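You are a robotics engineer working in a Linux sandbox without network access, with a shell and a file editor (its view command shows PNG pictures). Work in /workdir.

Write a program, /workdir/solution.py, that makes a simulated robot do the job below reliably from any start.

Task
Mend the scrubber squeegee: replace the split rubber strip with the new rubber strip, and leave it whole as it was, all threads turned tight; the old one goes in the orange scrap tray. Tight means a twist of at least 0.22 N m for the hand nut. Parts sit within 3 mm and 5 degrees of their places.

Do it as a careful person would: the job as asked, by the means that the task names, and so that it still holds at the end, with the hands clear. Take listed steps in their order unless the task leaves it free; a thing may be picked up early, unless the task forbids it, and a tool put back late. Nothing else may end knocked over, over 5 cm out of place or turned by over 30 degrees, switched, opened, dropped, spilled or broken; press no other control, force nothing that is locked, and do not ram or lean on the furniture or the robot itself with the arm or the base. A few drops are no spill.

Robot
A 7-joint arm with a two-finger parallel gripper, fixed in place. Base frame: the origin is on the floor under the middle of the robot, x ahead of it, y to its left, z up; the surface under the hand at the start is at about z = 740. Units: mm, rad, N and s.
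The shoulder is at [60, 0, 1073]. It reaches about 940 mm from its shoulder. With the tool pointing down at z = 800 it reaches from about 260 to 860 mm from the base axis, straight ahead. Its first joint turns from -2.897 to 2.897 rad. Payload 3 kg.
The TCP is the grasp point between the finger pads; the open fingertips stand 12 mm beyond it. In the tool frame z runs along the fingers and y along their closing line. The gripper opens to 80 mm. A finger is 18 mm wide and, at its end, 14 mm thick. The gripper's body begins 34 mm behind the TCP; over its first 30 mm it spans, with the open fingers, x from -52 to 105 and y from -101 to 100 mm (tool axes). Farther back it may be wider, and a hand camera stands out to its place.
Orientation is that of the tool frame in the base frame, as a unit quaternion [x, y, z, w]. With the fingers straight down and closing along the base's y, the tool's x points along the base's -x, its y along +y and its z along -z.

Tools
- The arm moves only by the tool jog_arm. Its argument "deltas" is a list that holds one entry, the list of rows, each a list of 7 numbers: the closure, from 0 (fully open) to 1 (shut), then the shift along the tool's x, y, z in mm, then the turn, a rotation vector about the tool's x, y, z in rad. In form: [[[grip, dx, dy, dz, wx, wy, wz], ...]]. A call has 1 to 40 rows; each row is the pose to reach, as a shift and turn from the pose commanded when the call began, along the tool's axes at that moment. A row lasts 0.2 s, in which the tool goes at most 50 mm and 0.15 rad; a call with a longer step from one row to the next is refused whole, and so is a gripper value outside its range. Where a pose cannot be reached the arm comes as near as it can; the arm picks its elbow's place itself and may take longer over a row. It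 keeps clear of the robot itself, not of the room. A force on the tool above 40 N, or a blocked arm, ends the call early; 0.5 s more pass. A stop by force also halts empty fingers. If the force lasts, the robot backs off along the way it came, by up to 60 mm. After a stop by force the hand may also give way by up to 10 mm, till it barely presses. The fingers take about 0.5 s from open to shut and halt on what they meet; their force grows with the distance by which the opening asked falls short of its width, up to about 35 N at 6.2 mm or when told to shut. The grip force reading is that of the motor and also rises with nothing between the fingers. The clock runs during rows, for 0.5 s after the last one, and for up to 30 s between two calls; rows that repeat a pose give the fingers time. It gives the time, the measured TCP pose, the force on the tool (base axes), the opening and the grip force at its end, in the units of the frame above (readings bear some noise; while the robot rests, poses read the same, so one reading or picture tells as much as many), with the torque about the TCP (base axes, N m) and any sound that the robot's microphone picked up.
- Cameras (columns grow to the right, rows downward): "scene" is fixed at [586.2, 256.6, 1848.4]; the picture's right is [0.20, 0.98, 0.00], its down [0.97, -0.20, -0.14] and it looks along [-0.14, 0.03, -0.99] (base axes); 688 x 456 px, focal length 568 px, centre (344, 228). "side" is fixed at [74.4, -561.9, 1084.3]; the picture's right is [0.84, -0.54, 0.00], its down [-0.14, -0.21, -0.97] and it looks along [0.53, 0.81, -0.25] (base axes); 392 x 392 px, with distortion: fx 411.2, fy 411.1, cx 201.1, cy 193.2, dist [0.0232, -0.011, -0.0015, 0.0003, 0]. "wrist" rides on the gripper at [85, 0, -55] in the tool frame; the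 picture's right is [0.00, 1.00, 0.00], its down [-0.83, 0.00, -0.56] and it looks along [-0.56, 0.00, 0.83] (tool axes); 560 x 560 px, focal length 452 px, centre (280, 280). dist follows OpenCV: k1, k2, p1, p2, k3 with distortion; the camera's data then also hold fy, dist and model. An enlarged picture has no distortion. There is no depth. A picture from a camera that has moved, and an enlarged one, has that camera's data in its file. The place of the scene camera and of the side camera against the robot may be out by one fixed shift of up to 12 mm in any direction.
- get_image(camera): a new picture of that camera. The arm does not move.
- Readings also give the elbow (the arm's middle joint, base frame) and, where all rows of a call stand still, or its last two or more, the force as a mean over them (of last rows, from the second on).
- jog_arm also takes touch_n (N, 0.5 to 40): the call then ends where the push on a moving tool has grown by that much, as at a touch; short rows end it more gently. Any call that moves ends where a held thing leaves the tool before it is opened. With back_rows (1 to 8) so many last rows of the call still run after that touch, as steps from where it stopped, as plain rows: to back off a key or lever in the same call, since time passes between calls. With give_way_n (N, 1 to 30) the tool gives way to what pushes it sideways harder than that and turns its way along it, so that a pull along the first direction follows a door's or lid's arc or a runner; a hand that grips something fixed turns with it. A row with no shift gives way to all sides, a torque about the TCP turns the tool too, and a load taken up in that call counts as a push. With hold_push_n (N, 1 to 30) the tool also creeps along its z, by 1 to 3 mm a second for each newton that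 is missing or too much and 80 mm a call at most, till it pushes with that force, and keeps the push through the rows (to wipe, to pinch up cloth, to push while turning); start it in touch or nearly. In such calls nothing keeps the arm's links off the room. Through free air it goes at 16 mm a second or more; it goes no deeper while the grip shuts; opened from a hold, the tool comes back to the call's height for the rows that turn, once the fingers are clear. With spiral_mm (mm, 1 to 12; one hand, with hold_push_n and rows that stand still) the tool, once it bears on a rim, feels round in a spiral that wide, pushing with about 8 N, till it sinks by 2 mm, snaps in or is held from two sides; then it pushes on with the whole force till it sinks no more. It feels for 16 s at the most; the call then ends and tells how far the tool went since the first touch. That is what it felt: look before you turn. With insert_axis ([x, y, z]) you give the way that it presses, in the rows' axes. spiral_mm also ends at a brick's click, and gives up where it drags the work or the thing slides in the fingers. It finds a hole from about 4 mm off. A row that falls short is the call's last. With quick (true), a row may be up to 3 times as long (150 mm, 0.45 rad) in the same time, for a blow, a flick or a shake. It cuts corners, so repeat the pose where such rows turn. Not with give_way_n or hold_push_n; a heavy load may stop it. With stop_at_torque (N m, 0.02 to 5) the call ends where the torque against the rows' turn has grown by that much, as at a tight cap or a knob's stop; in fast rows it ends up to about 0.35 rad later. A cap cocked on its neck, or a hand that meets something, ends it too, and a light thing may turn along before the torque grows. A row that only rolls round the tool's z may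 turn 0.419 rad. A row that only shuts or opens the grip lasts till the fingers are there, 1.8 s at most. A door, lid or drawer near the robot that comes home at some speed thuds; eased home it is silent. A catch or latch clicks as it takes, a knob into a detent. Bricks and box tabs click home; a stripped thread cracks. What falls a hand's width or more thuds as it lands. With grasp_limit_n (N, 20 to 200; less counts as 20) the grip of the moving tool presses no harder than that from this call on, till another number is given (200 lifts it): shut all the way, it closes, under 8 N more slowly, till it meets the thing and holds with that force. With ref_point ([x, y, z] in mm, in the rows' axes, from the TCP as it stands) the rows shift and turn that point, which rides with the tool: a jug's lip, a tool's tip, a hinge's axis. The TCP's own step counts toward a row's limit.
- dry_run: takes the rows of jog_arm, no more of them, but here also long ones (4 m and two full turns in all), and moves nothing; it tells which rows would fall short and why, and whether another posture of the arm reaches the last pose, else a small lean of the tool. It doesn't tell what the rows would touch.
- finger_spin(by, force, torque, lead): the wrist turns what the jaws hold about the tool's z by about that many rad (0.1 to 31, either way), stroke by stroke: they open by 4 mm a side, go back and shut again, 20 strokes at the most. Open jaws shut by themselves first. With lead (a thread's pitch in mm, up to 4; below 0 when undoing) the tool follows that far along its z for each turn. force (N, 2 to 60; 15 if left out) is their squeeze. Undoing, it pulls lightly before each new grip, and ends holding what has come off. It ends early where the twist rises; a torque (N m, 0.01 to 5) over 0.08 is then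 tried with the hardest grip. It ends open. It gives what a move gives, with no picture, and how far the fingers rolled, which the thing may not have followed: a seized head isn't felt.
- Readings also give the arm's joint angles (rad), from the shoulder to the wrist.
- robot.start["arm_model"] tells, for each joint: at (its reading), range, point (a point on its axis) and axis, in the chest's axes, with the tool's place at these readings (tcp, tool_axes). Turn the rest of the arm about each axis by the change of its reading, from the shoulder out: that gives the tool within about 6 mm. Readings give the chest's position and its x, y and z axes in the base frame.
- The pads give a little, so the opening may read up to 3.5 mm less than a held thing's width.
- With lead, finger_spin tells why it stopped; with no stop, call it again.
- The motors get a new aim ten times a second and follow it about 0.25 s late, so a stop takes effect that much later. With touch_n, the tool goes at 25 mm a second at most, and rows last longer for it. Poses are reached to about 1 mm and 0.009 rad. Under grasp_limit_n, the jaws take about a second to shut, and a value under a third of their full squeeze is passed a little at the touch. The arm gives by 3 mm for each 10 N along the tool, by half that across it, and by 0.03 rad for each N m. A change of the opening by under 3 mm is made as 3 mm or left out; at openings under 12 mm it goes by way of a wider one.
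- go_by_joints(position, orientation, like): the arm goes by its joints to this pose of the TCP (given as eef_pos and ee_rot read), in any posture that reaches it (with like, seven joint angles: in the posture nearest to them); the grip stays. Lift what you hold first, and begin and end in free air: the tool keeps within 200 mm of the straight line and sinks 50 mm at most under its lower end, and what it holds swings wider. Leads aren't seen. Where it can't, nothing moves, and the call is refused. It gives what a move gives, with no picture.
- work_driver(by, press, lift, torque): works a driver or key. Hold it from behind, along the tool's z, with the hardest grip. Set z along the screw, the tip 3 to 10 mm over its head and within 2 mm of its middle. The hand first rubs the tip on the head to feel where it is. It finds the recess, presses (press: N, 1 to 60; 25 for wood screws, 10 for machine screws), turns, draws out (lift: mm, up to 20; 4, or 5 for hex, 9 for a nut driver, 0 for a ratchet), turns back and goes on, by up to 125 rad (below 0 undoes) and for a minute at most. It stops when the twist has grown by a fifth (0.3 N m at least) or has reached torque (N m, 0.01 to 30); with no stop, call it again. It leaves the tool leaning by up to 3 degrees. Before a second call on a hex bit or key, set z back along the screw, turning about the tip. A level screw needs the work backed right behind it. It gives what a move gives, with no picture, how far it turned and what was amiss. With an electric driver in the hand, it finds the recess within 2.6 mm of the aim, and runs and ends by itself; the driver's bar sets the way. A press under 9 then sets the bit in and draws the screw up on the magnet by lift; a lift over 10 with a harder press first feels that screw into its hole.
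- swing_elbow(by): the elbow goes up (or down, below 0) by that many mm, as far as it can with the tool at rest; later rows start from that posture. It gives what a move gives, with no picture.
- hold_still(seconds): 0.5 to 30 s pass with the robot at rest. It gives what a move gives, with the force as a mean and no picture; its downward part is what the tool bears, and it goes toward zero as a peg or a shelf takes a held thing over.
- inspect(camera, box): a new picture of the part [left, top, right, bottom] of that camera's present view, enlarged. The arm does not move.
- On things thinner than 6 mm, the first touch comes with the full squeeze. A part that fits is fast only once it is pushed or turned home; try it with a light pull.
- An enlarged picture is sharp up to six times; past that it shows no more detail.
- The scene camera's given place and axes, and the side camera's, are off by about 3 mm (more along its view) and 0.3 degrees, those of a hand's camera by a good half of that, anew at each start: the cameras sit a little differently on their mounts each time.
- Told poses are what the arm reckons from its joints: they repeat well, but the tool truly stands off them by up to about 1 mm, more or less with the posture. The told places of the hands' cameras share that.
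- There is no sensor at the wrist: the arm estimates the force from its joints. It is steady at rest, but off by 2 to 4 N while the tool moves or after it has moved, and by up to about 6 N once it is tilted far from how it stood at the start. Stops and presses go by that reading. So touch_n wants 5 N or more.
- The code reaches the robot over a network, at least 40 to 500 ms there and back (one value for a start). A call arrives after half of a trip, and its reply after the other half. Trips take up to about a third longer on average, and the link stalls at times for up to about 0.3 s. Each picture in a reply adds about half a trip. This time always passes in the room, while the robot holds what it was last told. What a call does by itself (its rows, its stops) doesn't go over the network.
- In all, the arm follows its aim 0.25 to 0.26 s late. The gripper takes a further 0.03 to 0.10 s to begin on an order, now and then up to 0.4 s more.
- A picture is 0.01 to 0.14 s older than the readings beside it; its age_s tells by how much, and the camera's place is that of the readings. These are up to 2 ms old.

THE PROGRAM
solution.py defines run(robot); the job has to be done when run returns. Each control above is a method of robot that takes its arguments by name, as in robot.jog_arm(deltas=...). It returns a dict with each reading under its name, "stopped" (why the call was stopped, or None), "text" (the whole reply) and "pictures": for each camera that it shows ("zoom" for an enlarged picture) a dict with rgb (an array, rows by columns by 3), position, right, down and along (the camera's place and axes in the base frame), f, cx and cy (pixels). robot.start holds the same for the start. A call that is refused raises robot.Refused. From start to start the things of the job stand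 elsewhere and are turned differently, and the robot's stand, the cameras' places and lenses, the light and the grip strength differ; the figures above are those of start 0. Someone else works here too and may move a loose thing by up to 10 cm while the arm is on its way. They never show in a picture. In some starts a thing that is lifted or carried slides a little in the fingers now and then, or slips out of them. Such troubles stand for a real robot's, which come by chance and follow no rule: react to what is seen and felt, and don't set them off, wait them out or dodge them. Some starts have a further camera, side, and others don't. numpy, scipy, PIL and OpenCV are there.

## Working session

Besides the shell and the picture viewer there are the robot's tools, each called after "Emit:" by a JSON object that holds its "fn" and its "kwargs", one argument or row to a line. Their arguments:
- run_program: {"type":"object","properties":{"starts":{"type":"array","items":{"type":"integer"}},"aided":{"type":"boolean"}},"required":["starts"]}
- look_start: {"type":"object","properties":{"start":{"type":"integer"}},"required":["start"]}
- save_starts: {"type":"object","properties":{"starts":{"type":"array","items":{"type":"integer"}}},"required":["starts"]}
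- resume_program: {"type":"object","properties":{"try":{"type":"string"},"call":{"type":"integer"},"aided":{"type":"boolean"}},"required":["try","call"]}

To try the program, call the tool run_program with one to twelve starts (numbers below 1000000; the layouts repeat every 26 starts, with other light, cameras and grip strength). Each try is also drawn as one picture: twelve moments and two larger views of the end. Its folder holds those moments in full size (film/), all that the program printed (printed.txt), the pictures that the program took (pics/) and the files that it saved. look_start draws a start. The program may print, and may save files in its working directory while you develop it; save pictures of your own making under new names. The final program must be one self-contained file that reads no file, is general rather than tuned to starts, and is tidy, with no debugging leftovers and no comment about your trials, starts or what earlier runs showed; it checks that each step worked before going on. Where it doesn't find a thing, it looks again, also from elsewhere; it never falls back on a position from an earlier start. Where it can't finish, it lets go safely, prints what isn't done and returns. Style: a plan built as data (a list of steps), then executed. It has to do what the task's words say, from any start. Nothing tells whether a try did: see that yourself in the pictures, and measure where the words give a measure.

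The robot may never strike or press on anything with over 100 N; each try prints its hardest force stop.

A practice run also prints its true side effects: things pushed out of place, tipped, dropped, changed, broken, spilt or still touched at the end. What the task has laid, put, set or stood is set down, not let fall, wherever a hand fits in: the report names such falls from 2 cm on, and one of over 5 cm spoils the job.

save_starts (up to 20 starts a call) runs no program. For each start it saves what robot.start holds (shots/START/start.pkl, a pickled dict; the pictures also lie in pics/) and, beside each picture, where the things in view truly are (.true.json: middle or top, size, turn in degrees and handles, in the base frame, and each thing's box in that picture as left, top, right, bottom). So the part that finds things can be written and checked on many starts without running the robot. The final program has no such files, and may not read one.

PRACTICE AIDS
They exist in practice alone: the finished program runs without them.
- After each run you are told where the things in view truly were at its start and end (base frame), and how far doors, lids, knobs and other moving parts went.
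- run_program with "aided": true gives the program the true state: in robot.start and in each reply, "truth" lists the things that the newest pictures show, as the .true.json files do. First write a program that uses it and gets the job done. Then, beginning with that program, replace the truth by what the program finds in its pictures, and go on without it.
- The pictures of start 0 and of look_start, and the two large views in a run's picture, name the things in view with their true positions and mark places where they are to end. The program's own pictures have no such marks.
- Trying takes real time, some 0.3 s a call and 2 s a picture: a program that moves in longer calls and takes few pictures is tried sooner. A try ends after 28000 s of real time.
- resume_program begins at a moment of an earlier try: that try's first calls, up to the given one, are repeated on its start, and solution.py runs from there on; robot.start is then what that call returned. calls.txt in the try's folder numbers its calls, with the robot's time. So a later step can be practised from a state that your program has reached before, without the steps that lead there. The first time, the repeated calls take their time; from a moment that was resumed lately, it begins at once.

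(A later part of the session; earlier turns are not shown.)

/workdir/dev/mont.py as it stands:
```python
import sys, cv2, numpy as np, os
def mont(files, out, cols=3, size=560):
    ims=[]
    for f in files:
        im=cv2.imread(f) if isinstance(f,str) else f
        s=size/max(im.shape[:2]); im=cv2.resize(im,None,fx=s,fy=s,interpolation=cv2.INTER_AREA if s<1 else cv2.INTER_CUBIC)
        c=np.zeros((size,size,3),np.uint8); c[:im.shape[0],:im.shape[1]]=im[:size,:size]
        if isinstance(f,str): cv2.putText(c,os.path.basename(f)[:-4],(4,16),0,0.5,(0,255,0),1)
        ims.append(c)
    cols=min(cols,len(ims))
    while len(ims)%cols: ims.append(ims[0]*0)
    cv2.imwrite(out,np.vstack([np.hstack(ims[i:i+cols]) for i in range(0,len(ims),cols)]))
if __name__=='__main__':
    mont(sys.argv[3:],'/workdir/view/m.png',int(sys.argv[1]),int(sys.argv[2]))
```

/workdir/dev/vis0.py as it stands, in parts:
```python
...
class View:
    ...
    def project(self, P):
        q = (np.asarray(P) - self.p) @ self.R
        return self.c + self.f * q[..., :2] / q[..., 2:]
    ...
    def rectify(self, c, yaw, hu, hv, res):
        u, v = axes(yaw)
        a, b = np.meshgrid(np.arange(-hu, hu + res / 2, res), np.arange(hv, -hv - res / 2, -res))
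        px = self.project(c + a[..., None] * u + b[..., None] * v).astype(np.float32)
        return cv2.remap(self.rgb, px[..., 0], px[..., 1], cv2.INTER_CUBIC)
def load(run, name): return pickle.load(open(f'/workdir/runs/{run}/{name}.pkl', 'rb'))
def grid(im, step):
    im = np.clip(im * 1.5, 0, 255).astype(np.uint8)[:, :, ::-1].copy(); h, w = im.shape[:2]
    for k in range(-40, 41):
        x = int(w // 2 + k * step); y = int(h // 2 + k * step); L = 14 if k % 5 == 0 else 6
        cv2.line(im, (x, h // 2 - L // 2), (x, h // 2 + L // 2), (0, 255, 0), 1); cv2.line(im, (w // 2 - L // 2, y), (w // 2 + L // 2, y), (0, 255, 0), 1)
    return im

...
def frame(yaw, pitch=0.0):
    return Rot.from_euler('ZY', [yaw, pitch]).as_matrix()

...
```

View /workdir/view/m.png

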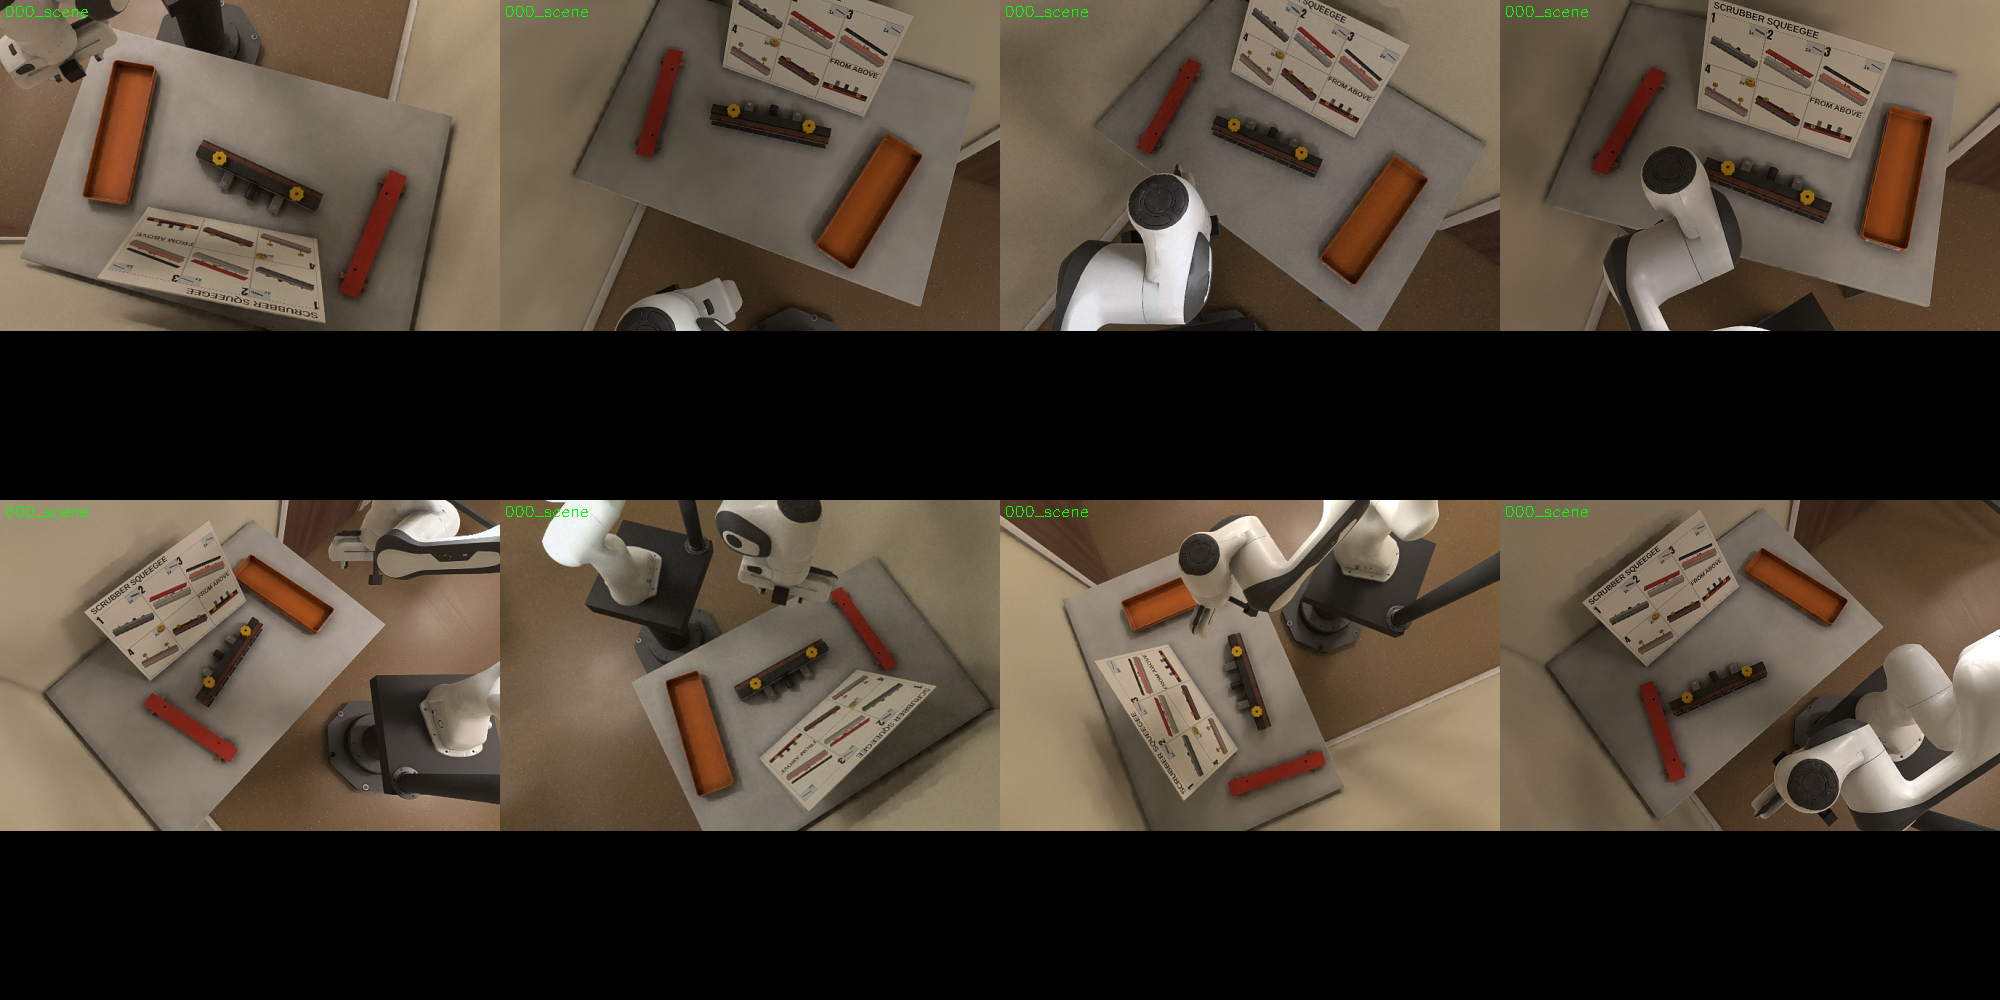

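```bash
cd /workdir; cat > dev/t7.py <<'EOF'
from vis0 import *
import json
rows={}
for n in range(26):
    s=pickle.load(open(f'../shots/{n}/start.pkl','rb'))
    V=View(s['pictures']['scene'])
    T=json.load(open(f'../shots/{n}/pics/000_scene.true.json'))['things']
    L=np.log(cv2.GaussianBlur(V.rgb,(0,0),0.7)+4)
    h,w=L.shape[:2]
    def chroma(c): return np.array([c[...,0]-c[...,1],c[...,1]-c[...,2],c.mean(-1)])
    mid=L[h//5:-h//5,w//5:-w//5].reshape(-1,3); ch=chroma(mid)
    tab=np.median(ch[:,(ch[0]<0.2)&(ch[1]<0.3)],axis=1)
    rows.setdefault('table',[]).append(tab)
    # offset via red/yellow
    for t in T:
        if t['name'] in('hand nut','new rubber strip','orange scrap tray'):
            c=np.array(t.get('centre',t.get('top'))); px=V.project(c).astype(int)
            r=9; P=chroma(L[max(0,px[1]-r):px[1]+r,max(0,px[0]-r):px[0]+r].reshape(-1,3))
            if not P.size: continue
            sat=P[0]+P[1]; P=P[:,sat>=np.percentile(sat,80)]
            m=np.median(P,axis=1)-tab
            if m[0]+m[1]>0.5: rows.setdefault(t['name'],[]).append(m)
for k,v in rows.items():
    v=np.array(v); print(k,len(v),'min',v.min(0),'med',np.median(v,0),'max',v.max(0))
for name,pts in (('old_up',[(280,150),(440,100),(520,500)]),('bar_up',[(280,250),(100,50),(515,400)]),('old_in',[(280,200)])):
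    V=View(load('009_start0',name)['pic']); L=np.log(cv2.GaussianBlur(V.rgb,(0,0),2)+4)
    print(name,[chroma(L[y,x]) for x,y in pts])
V=View(load('009_start0','scene_a')['pic']); cv2.imwrite('../view/m.png',cv2.resize(V.rgb[:,:,::-1],None,fx=2,fy=2).astype(np.uint8))
EOF
cd dev; python3 t7.py
```

```text
table 26 min [0.04 0.09 4.46] med [0.09 0.13 4.69] max [0.13 0.17 4.84]
new rubber strip 26 min [ 1.11  0.24 -1.22] med [ 1.15  0.31 -1.01] max [ 1.2   0.39 -0.8 ]
hand nut 52 min [ 0.21  1.26 -0.71] med [ 0.23  1.55 -0.45] max [ 0.25  1.84 -0.22]
orange scrap tray 25 min [ 0.56  0.58 -0.67] med [ 0.61  0.85 -0.49] max [ 0.63  0.92 -0.25]
old_up [array([0.47, 0.3 , 4.12], dtype=float32), array([0.25, 0.24, 3.73], dtype=float32), array([0.1 , 0.17, 3.97], dtype=float32)]
bar_up [array([0.08, 0.11, 3.68], dtype=float32), array([0.1 , 0.15, 4.37], dtype=float32), array([0.11, 0.15, 4.61], dtype=float32)]
old_in [array([0.5 , 0.34, 4.22], dtype=float32)]
```

View /workdir/runs/009_start0/my_bare.png

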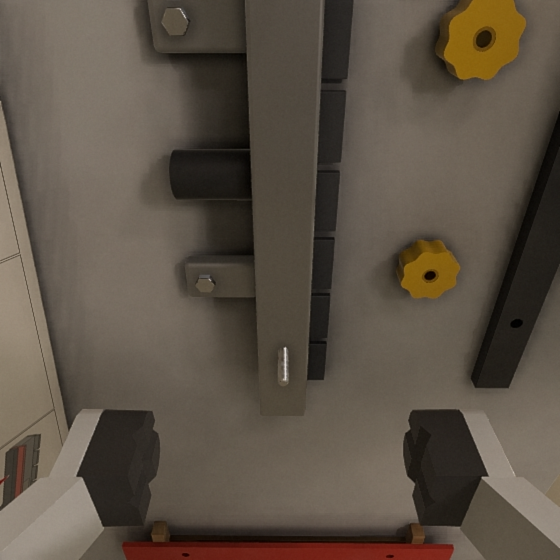

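```bash
cd /workdir/dev; cat > t8.py <<'EOF'
from vis0 import *
from mont import mont
m=np.array([-0.22,-0.28,1.22,0.18e-3,-0.69e-3,1.03e-3])
c=np.array([519.0,233.4,0]); yaw=np.radians(-86.1)
ims=[]
for z in (748,776):
    for run,n in (('009_start0','bare'),('009_start0','nut0_parked'),('009_start0','nut0_held')):
        V=View(load(run,n)['pic'],m)
        im=grid(V.rectify(c+z*Z,yaw,180,70,0.4),25); ims.append(im)
cv2.imwrite('../view/m.png',np.vstack([np.hstack([ims[i],ims[i+3]]) for i in range(3)]))
EOF
python3 t8.py
```

```text
(no output)
```

View /workdir/view/m.png

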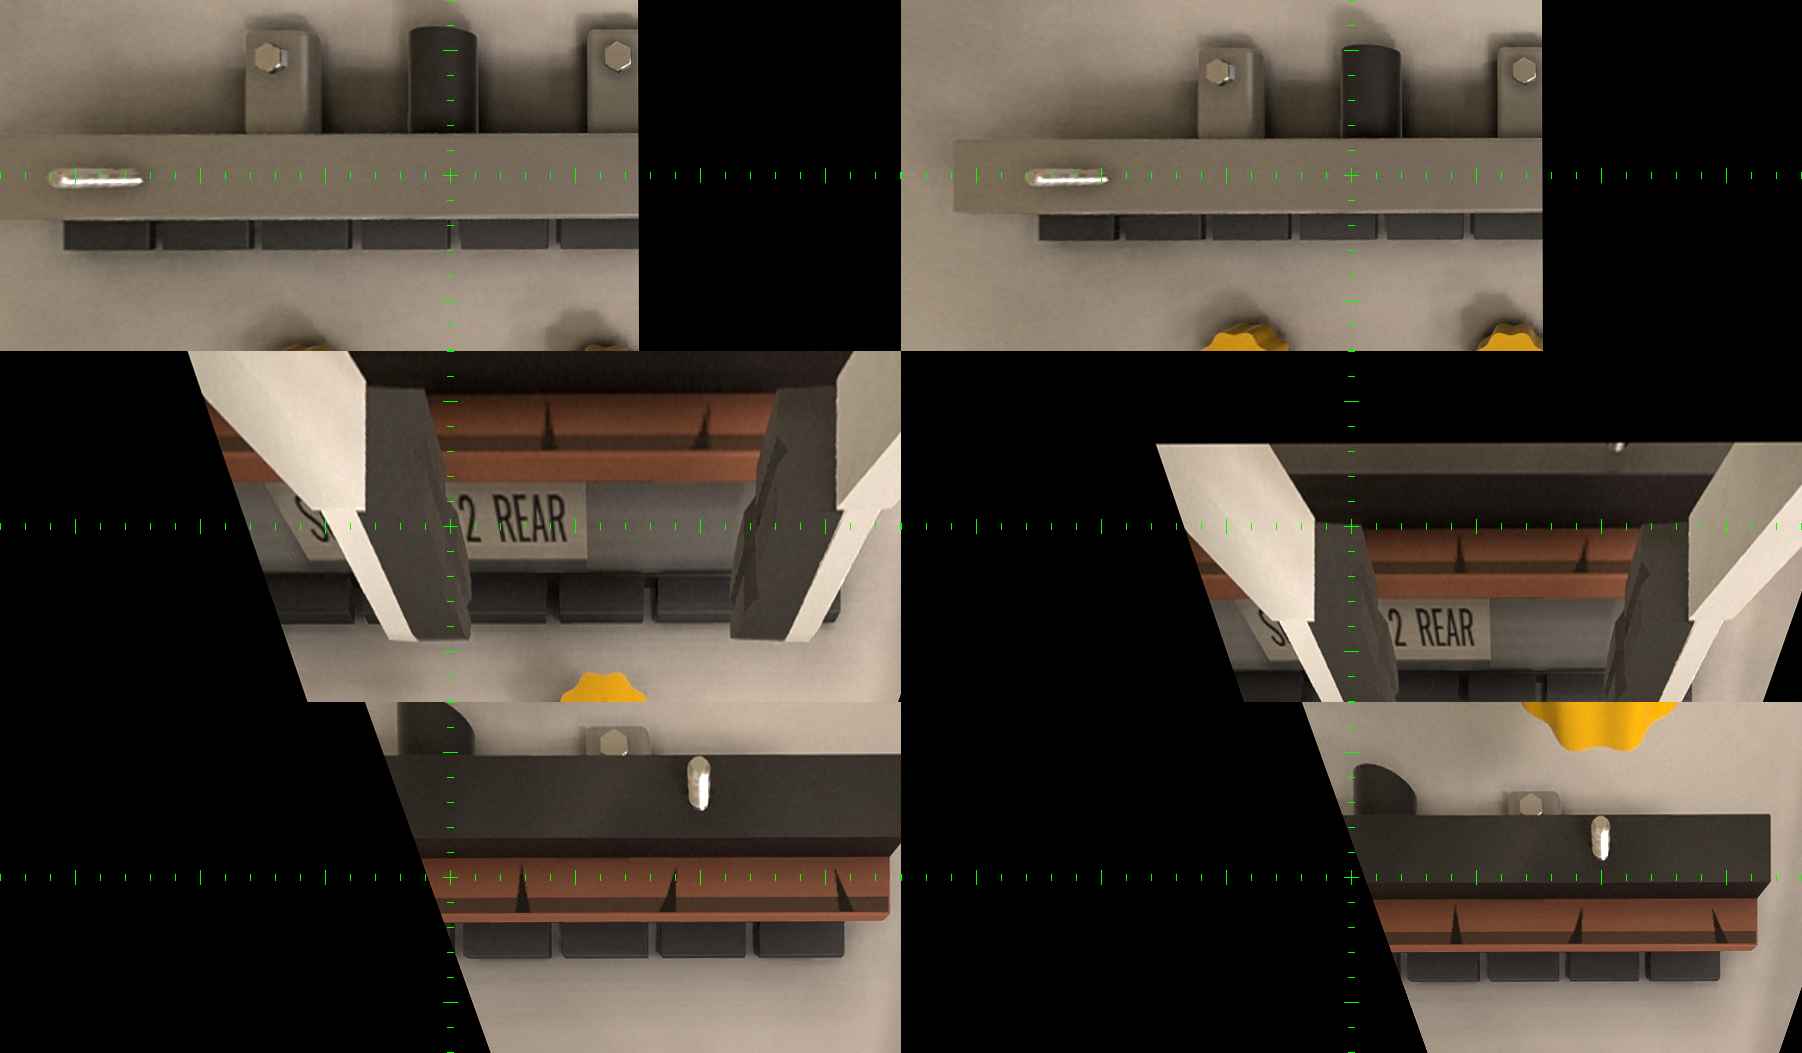

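```bash
mkdir -p /workdir/src; cd /workdir/src; cat > a_head.py <<'EOF'
"""Replace the split rubber strip of a scrubber squeegee with the new one.

Units are mm, rad and N, in the robot's base frame. Each long thing has axes of its own: u along it
(its yaw) and v across it, towards the squeegee's back. Its place is the middle of the line through
its two holes, on its top face.
"""
from collections import namedtuple

import cv2
import numpy as np
from scipy.ndimage import gaussian_filter1d
from scipy.optimize import least_squares
from scipy.spatial.transform import Rotation

Pose = namedtuple("Pose", "at yaw")
Patch = namedtuple("Patch", "colours sign z u0 u1 v0 v1")
Flat = namedtuple("Flat", "name colours front back thick seat")

Z = np.array([0.0, 0.0, 1.0])
FLAT = np.array([1.0, 1.0, 0.0])
SHOULDER = np.array([60.0, 0.0, 1073.0])
TABLE_Z, REST_Z, TRAY_FLOOR_Z, TRAY_RIM_Z, BEAM_Z, STUD_Z = 740.0, 754.0, 744.0, 770.0, 776.0, 802.0
HALF_LENGTH, STUD_U, HOLE_RADIUS = 160.0, 100.0, 3.9
NUT_HEIGHT, NUT_SEAT_Z = 17.0, 808.0

GREY, RED, YELLOW, ORANGE, BROWN, DARK = range(6)
CHROMA = np.array([[0.0, 0.0], [1.1, 0.3], [0.23, 1.35], [0.6, 0.75], [0.42, 0.18]], np.float32)

OLD = Flat("split strip", (BROWN,), -30.0, 15.0, 5.0, BEAM_Z)
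NEW = Flat("new strip", (RED,), -30.0, 15.0, 5.0, BEAM_Z)
BAR = Flat("clamp bar", (DARK,), -12.0, 12.0, 10.0, BEAM_Z + 5.0)


class Trouble(Exception):
    """A step did not go as it should."""


# ---------------------------------------------------------------- geometry

def wrap(angle):
    return (angle + np.pi) % (2 * np.pi) - np.pi


def axes(yaw):
    c, s = np.cos(yaw), np.sin(yaw)
    return np.stack([c, s, 0 * c], -1), np.stack([-s, c, 0 * c], -1)


def bearing(vector):
    return np.arctan2(vector[..., 1], vector[..., 0])


def level(point, z):
    return point * FLAT + z * Z


def gap(a, b):
    return np.linalg.norm((a - b) * FLAT, axis=-1)


def spot(pose, along, across=0.0, z=None):
    u, v = axes(pose.yaw)
    point = pose.at + along * u + across * v
    return point if z is None else level(point, z)

EOF
cat > b_see.py <<'EOF'

# ---------------------------------------------------------------- pictures

CAMERA_AT = np.array([85.0, 0.0, -55.0])
CAMERA_AXES = np.array([[0.0, -125.0, -85.0], [1.0, 0.0, 0.0], [0.0, -85.0, 125.0]]) / [1, *[np.hypot(85, 125)] * 2]
FINGER_ROW = 0.72


class View:
    """A picture and its camera, corrected by a shift and a turn in the camera's own axes."""

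    def __init__(self, picture, correction=np.zeros(6), on_hand=False):
        told = Rotation.from_matrix(np.column_stack([picture[k] for k in ("right", "down", "along")])).as_matrix()
        self.picture, self.on_hand = picture, on_hand
        self.rgb = picture["rgb"].astype(np.float32)
        self.at = np.array(picture["position"]) + told @ correction[:3]
        self.axes = told @ Rotation.from_rotvec(correction[3:]).as_matrix()
        self.f, self.centre = picture["f"], np.array([picture["cx"], picture["cy"]]) - 0.5
        self.tool_axes = told @ CAMERA_AXES.T
        self.tool_at = np.array(picture["position"]) - self.tool_axes @ CAMERA_AT

    def project(self, points):
        q = (points - self.at) @ self.axes
        return self.centre + self.f * q[..., :2] / q[..., 2:]

    def rays(self, pixels):
        return np.insert((pixels - self.centre) / self.f, 2, 1.0, axis=-1) @ self.axes.T

    def on_plane(self, pixels, z):
        rays = self.rays(pixels)
        return self.at + rays * (z - self.at[2]) / rays[..., 2:]

    def from_above(self, layer, pose, half, cell):
        """A layer of the picture laid on the level plane through a pose; columns run along u, rows along v."""
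        u, v = axes(pose.yaw)
        basis = np.column_stack([cell * u, cell * v, pose.at - half * cell * (u + v) - self.at])
        lens = np.array([[self.f, 0, self.centre[0]], [0, self.f, self.centre[1]], [0, 0, 1]])
        return cv2.warpPerspective(layer, lens @ self.axes.T @ basis, (2 * half + 1,) * 2,
                                   flags=cv2.INTER_LINEAR | cv2.WARP_INVERSE_MAP)

    def colours(self):
        """The colour class of each pixel, judged against the grey of the table."""
        r, g, b = np.moveaxis(np.log(cv2.GaussianBlur(self.rgb, (0, 0), 0.8) + 4), -1, 0)
        chroma, light = np.stack([r - g, g - b], -1), (r + g + b) / 3
        grey = (chroma[..., 0] < 0.22) & (chroma[..., 1] < 0.3)
        chroma -= np.median(chroma[grey], axis=0)
        classes = np.linalg.norm(chroma[..., None, :] - CHROMA, axis=-1).argmin(-1)
        classes[(classes == GREY) & (light < np.percentile(light[grey], 70) - 0.65)] = DARK
        return classes

    def open_pixels(self):
        """1 where the fingers cannot be in the way."""
        mask = np.ones(self.rgb.shape[:2], np.float32)
        if self.on_hand:
            mask[int(FINGER_ROW * len(mask)):] = 0
        return mask


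def outline(colours, z, u, v0, v1, rim=10.0):
    """Patches for a rectangle of some colours with other colours all round it."""
    return [Patch(colours, 1, z, -u, u, v0, v1),
            Patch(colours, -1, z, -u, u, v0 - rim, v0), Patch(colours, -1, z, -u, u, v1, v1 + rim),
            Patch(colours, -1, z, -u - 2 * rim, -u, v0, v1), Patch(colours, -1, z, u, u + 2 * rim, v0, v1)]


def flat_model(flat, top):
    return outline(flat.colours, top, HALF_LENGTH, flat.front, flat.back, (flat.back - flat.front) / 2)


def nut_model(top):
    return outline((YELLOW,), top - 6, 15, -15, 15, 8)


def tray_model():
    return outline((ORANGE, BROWN), TRAY_RIM_Z, 180, -55, 55, 20)


def squeegee_model(layers):
    """The squeegee with these flat parts on its studs, from the bottom up."""
    hose = [Patch((DARK,), 1, 758, -12, 12, 22, 56)]
    if not layers:
        return hose + outline((DARK,), 746, 158, -30, -16)
    strip, top = layers[0], layers[0].seat + layers[0].thick
    if len(layers) == 1:
        return hose + flat_model(strip, top)
    return (hose + outline(strip.colours, top, HALF_LENGTH, strip.front, BAR.front)
            + [Patch((DARK, YELLOW), 1, top + BAR.thick, -HALF_LENGTH, HALF_LENGTH, BAR.front, BAR.back)])


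def locate(view, model, near, reach, swing, hidden=None, avoid=()):
    """Where a model of coloured patches fits a view best, and how well (1 at best).

    The search goes up to reach from the place of near and up to swing from its yaw.
    """
    classes, seen = view.colours(), view.open_pixels() * (1 if hidden is None else 1 - hidden)
    votes = {p.colours: np.where(np.isin(classes, p.colours), seen, -seen) for p in model}
    extent = max(max(np.abs(p[3:])) for p in model)

    def sums(layers, pose, n, cell):
        pad = int(extent / cell) + 2
        tables = {key: cv2.integral(view.from_above(layers[key[0]], Pose(level(pose.at, key[1]), pose.yaw), n + pad, cell))
                  for key in {(p.colours, p.z) for p in model}}
        for p in model:
            u0, u1, v0, v1 = (slice(k, k + 2 * n + 1) for k in np.floor(np.array(p[3:]) / cell + pad + 1).astype(int))
            table = tables[p.colours, p.z]
            yield p.sign, cell ** 2 * (table[v1, u1] - table[v0, u1] - table[v1, u0] + table[v0, u0])

    def search(near, reach, swing, cell, step):
        n, turns, found = int(reach / cell), int(swing / step), []
        grid = cell * np.arange(-n, n + 1)
        for yaw in near.yaw + step * np.arange(-turns, turns + 1):
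            score = sum(sign * total for sign, total in sums(votes, Pose(near.at, yaw), n, cell))
            u, v = axes(yaw)
            for point in avoid:
                score[np.hypot(grid - (point - near.at) @ u, grid[:, None] - (point - near.at) @ v) < 25] = -np.inf
            row, column = np.unravel_index(score.argmax(), score.shape)
            found.append((score.max(), Pose(near.at + grid[column] * u + grid[row] * v, yaw)))
        return max(found, key=lambda entry: entry[0])

    _, pose = search(near, reach, swing, 4.0, 0.05)
    score, pose = search(pose, 10, min(swing, 0.05), 1.0, 0.006)
    visible = sum(total.item() for _, total in sums(dict.fromkeys(votes, seen), pose, 0, 1.0))
    area = sum((p.u1 - p.u0) * (p.v1 - p.v0) for p in model)
    return pose, score / max(visible, (0.35 if view.on_hand else 0.9) * area)

EOF
cat > /workdir/dev/t9.py <<'EOF'
import pickle, json, time
exec(open('/workdir/src/a_head.py').read()+open('/workdir/src/b_see.py').read())
from mont import mont
np.set_printoptions(precision=0, suppress=True, linewidth=200)
PAL=np.array([[160,160,160],[0,0,255],[0,255,255],[0,140,255],[40,70,130],[20,20,20]],np.uint8)
ims=[]
for n in range(26):
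    s=pickle.load(open(f'../shots/{n}/start.pkl','rb')); V=View(s['pictures']['scene'])
    T={}
    for cam in s['pictures']:
        for t in json.load(open(f'../shots/{n}/pics/000_{cam}.true.json'))['things']: T[t['name']]=t
    c=Pose(V.on_plane(V.centre,TABLE_Z),0.); t=time.time(); line=f'{n:2d} '
    for name,model,sw,dv in (('clamp bar',squeegee_model([OLD,BAR]),np.pi,0),('new rubber strip',flat_model(NEW,759),np.pi/2,-7.5),('orange scrap tray',tray_model(),np.pi/2,0)):
        p,sc=locate(V,model,c,650,sw)
        if name in T:
            tr=T[name]; e=spot(p,0,dv)-np.array(tr.get('centre',tr.get('top'))); ey=np.degrees(p.yaw)-tr['yaw']
            ey=(ey+180)%360-180 if name=='clamp bar' else (ey+45)%90-45
            line+=f'| {sc:.2f} {e[0]:5.0f} {e[1]:5.0f} {ey:6.1f} '
        else: line+=f'| {sc:.2f} ?'
    print(line,'%.1fs'%(time.time()-t)); ims.append(PAL[V.colours()])
mont(ims[:12],'../view/m.png',4,480)
EOF
cd /workdir/dev; python3 t9.py
```

```text
 0 | 0.81    -5     4    0.4 | 0.96    -7     2    0.9 | 0.91    -3     9   -0.1  1.0s
 1 | 0.86     3    -6    0.2 | 0.94    -1    -7    0.4 | 0.84    11     0    0.9  0.9s
 2 | 0.81     7     4    0.0 | 0.97     7     3   -0.2 | 0.91     5     6   -0.5  0.9s
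 3 | 0.85     2    -6   -0.0 | 0.92     6    -9   -0.4 | 0.83    -8    -3   -1.1  1.0s
 4 | 0.83    -4    -6    0.3 | 0.94    -8    -8    0.1 | 0.84    -7     0   -0.3  1.1s
 5 | 0.85     4    12   -0.3 | 0.95     2    11   -0.1 | 0.92     2     9   -0.3  1.0s
 6 | 0.76     3     7    0.6 | 0.92     3     1    0.5 | 0.62   404   -42    7.0  0.9s
 7 | 0.84     9   -13   -0.0 | 0.94    11   -18    0.3 | 0.95     8   -13   -0.4  1.0s
 8 | 0.86    -3     5    0.8 | 0.92    -7     7   -0.0 | 0.58  -127  -396  -35.2  0.9s
 9 | 0.76    -0    11   -0.0 | 0.93    -4     7   -0.1 | 0.89    -0    17    0.2  1.0s
10 | 0.83     4     2   -0.3 | 0.96     6    -1   -0.5 | 0.89    -2     3   -0.7  1.0s
11 | 0.74    -4    -3   -0.0 | 0.94    -4    -5    0.2 | 0.95    -4    -3    0.1  1.1s
12 | 0.85    -3    12   -0.0 | 0.92    -5     9    0.3 | 0.94    -6    13   -0.2  1.0s
13 | 0.87     0    -3   -0.1 | 0.95     1    -9    0.0 | 0.90    -6     2    0.4  1.0s
14 | 0.86     4     1    0.7 | 0.92     3    -2    1.0 | 0.54  -596    96   -5.8  1.0s
15 | 0.87   -10     2    0.6 | 0.95   -10    -1    0.3 | 0.88    -7     1    0.8  1.1s
16 | 0.89    -4     1   -0.4 | 0.95    -6    -1   -0.2 | 0.73    -5     9   -1.1  1.0s
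17 | 0.75     6    -5    0.2 | 0.96     6    -5    0.5 | 0.88    10    -0    0.2  1.0s
18 | 0.83     9    -0   -0.0 | 0.96     7    -1    0.2 | 0.91    11     1   -0.1  1.0s
19 | 0.84     9     1   -0.6 | 0.97     9     1   -0.5 | 0.61   168  -250  -20.6  1.0s
20 | 0.88    -1     0    0.1 | 0.95    -2     2   -0.1 | 0.68     8     3   -3.8  1.1s
21 | 0.63    -6    11   -0.4 | 0.83    -8     9   -0.3 | 0.89    -8    14   -0.4  1.1s
22 | 0.84    -3    -7    0.6 | 0.96    -6    -8    0.4 | 0.93    -3    -8   -0.8  1.0s
23 | 0.71     0     6   -0.1 | 0.94    -0     6   -0.2 | 0.94     1     5   -0.3  0.9s
24 | 0.76    -5     3   -0.1 | 0.96    -7     1    0.2 | 0.89    -1     8   -0.4  0.9s
25 | 0.86    -7     4    0.4 | 0.96    -7     0   -0.2 | 0.92    -8     4    0.3  0.9s
```

View /workdir/view/m.png

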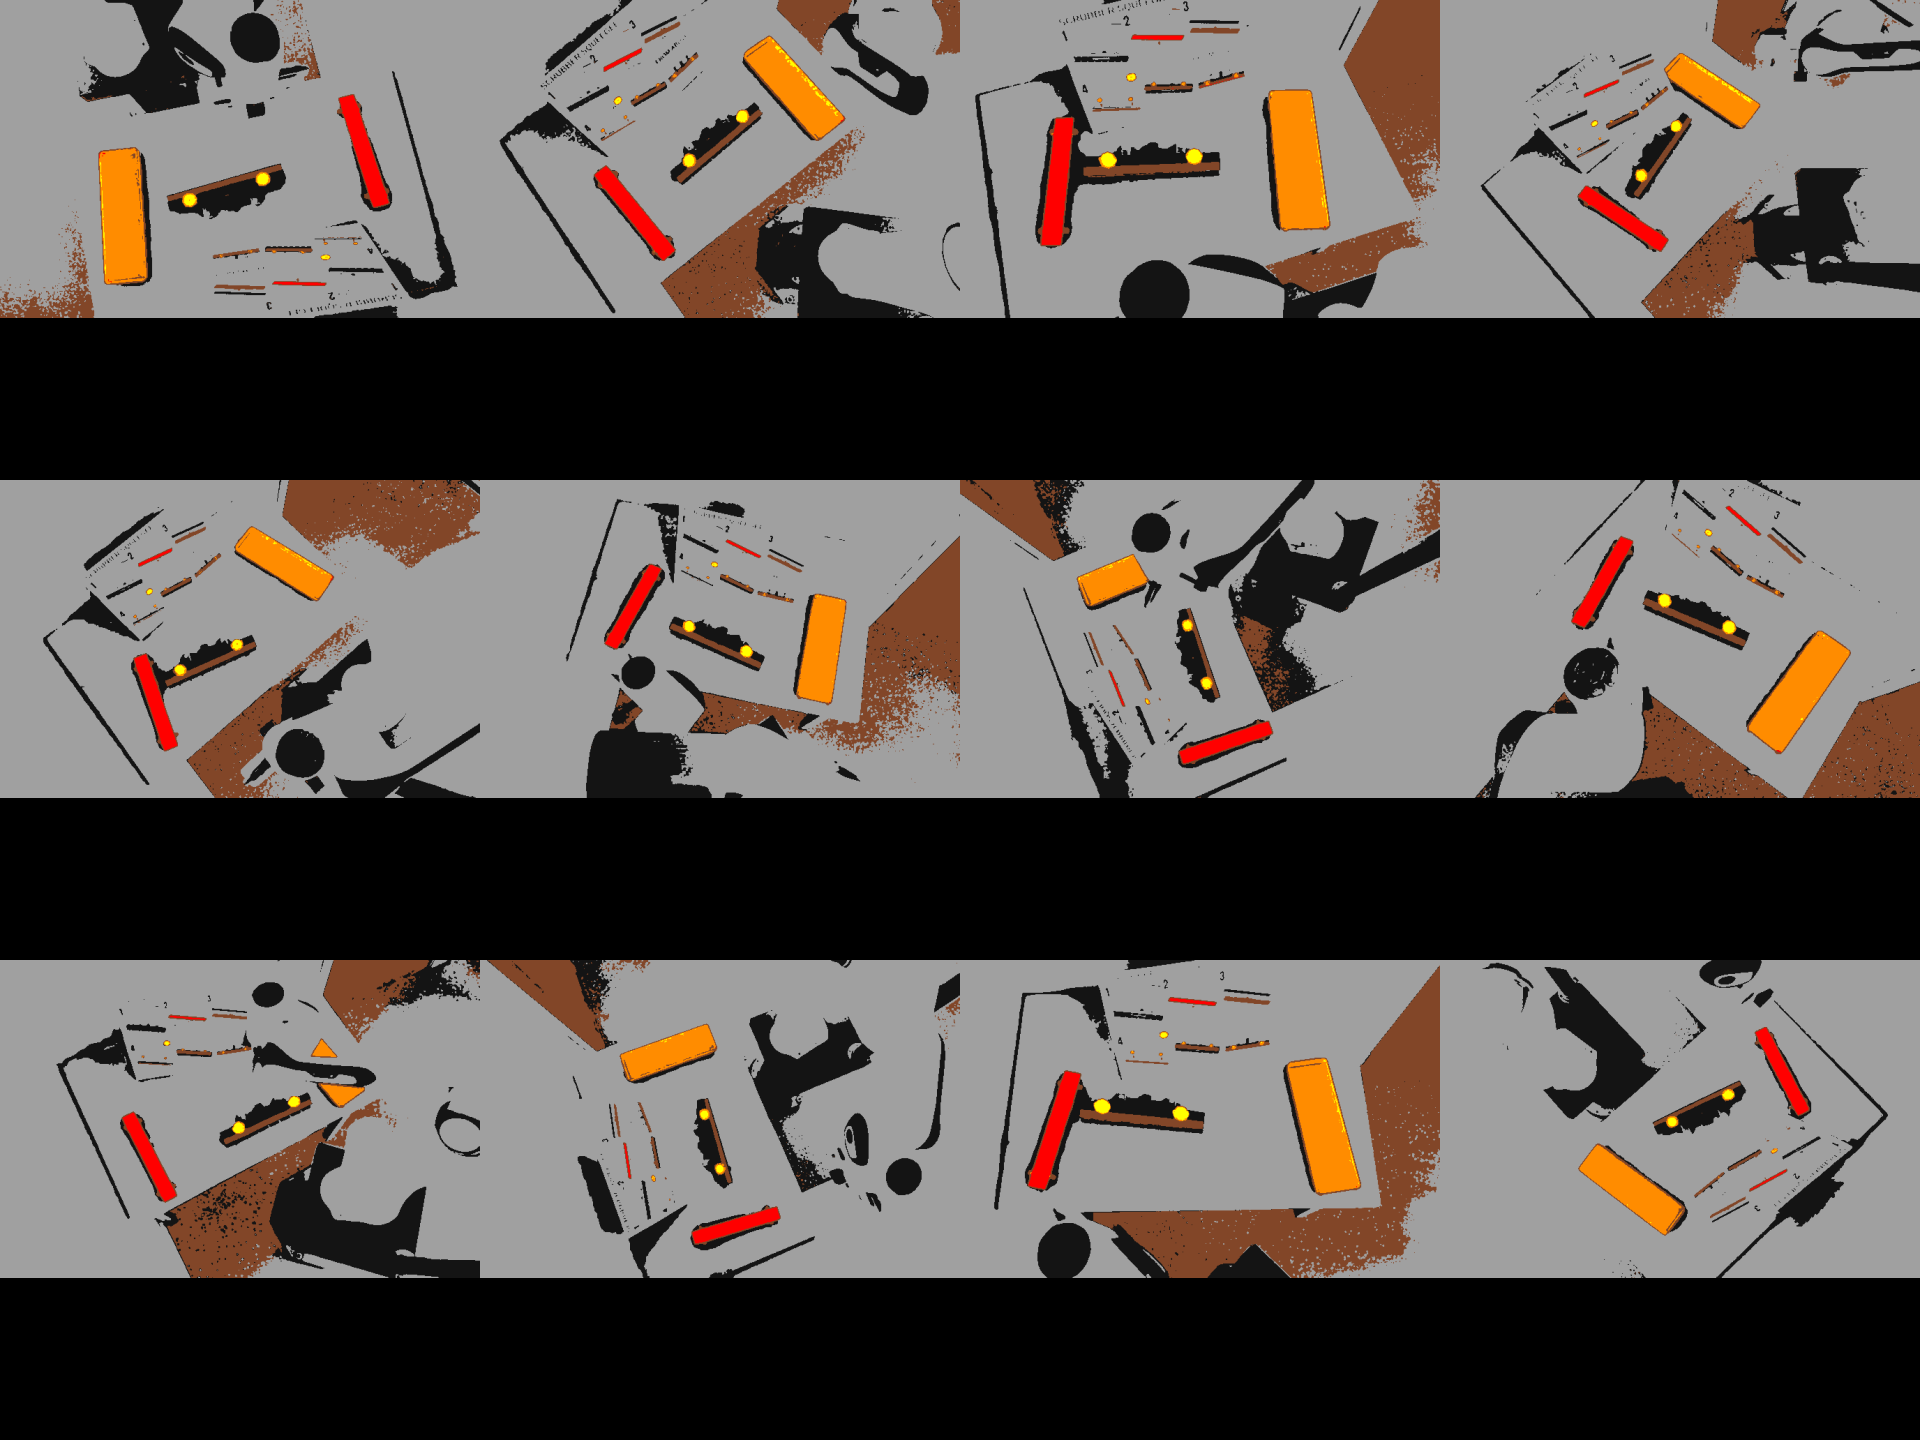

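```bash
cd /workdir/src; sed -i 's/return outline((ORANGE, BROWN), TRAY_RIM_Z/return outline((ORANGE, YELLOW), TRAY_RIM_Z/' b_see.py; cat > /workdir/dev/t10.py <<'EOF'
import pickle, json, time
exec(open('/workdir/src/a_head.py').read()+open('/workdir/src/b_see.py').read())
from mont import mont
ims=[]
def plain(view):
    L=np.log(cv2.GaussianBlur(view.rgb,(0,0),1.2)+4)
    edge=np.sqrt(sum(cv2.Scharr(L,-1,*d,scale=1/32)**2 for d in((1,0),(0,1)))).max(-1)
    return edge
for n in range(26):
    s=pickle.load(open(f'../shots/{n}/start.pkl','rb')); V=View(s['pictures']['scene'])
    c=Pose(V.on_plane(V.centre,TABLE_Z),0.)
    p,sc=locate(V,squeegee_model([OLD,BAR]),c,400,np.pi); p=Pose(level(p.at,TABLE_Z),p.yaw)
    H=160; cell=4.
    e=plain(V); cl=V.colours()
    ok=((e<0.022)&np.isin(cl,(GREY,DARK))).astype(np.float32)
    m=(V.from_above(ok,p,H,cell)>0.9).astype(np.uint8)
    m=cv2.morphologyEx(m,cv2.MORPH_OPEN,cv2.getStructuringElement(cv2.MORPH_ELLIPSE,(5,5)))
    k,lab=cv2.connectedComponents(m,connectivity=4)
    near=lab[H-30:H+30,H-60:H+60]; cnt=np.bincount(near.ravel(),minlength=k); cnt[0]=0
    t=lab==cnt.argmax()
    im=V.from_above(V.rgb,p,H,cell)[:,:,::-1].copy(); im[t,1]+=60; im[(m>0)&~t,0]+=50
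    im=np.clip(im,0,255).astype(np.uint8)[::-1][40:250].copy(); cv2.putText(im,str(n),(3,14),0,.5,(0,255,255),1); ims.append(im)
    print(n,np.percentile(V.from_above(e,p,H,cell)[t],[50,90]).round(3),end='; ')
ims+= [ims[0]*0]*4
cv2.imwrite('../view/m.png',np.vstack([np.hstack(ims[i:i+5]) for i in range(0,30,5)]))
EOF
cd /workdir/dev; python3 t10.py
```

```text
0 [0.006 0.013]; 1 [0.007 0.013]; 2 [0.005 0.013]; 3 [0.005 0.012]; 4 [0.006 0.013]; 5 [0.007 0.014]; 6 [0.005 0.013]; 7 [0.007 0.013]; 8 [0.005 0.014]; 9 [0.005 0.014]; 10 [0.004 0.013]; 11 [0.005 0.013]; 12 [0.005 0.013]; 13 [0.004 0.014]; 14 [0.007 0.013]; 15 [0.009 0.014]; 16 [0.005 0.013]; 17 [0.006 0.013]; 18 [0.007 0.013]; 19 [0.006 0.013]; 20 [0.01  0.016]; 21 [0.007 0.015]; 22 [0.004 0.012]; 23 [0.008 0.014]; 24 [0.006 0.013]; 25 [0.005 0.014]; 
```

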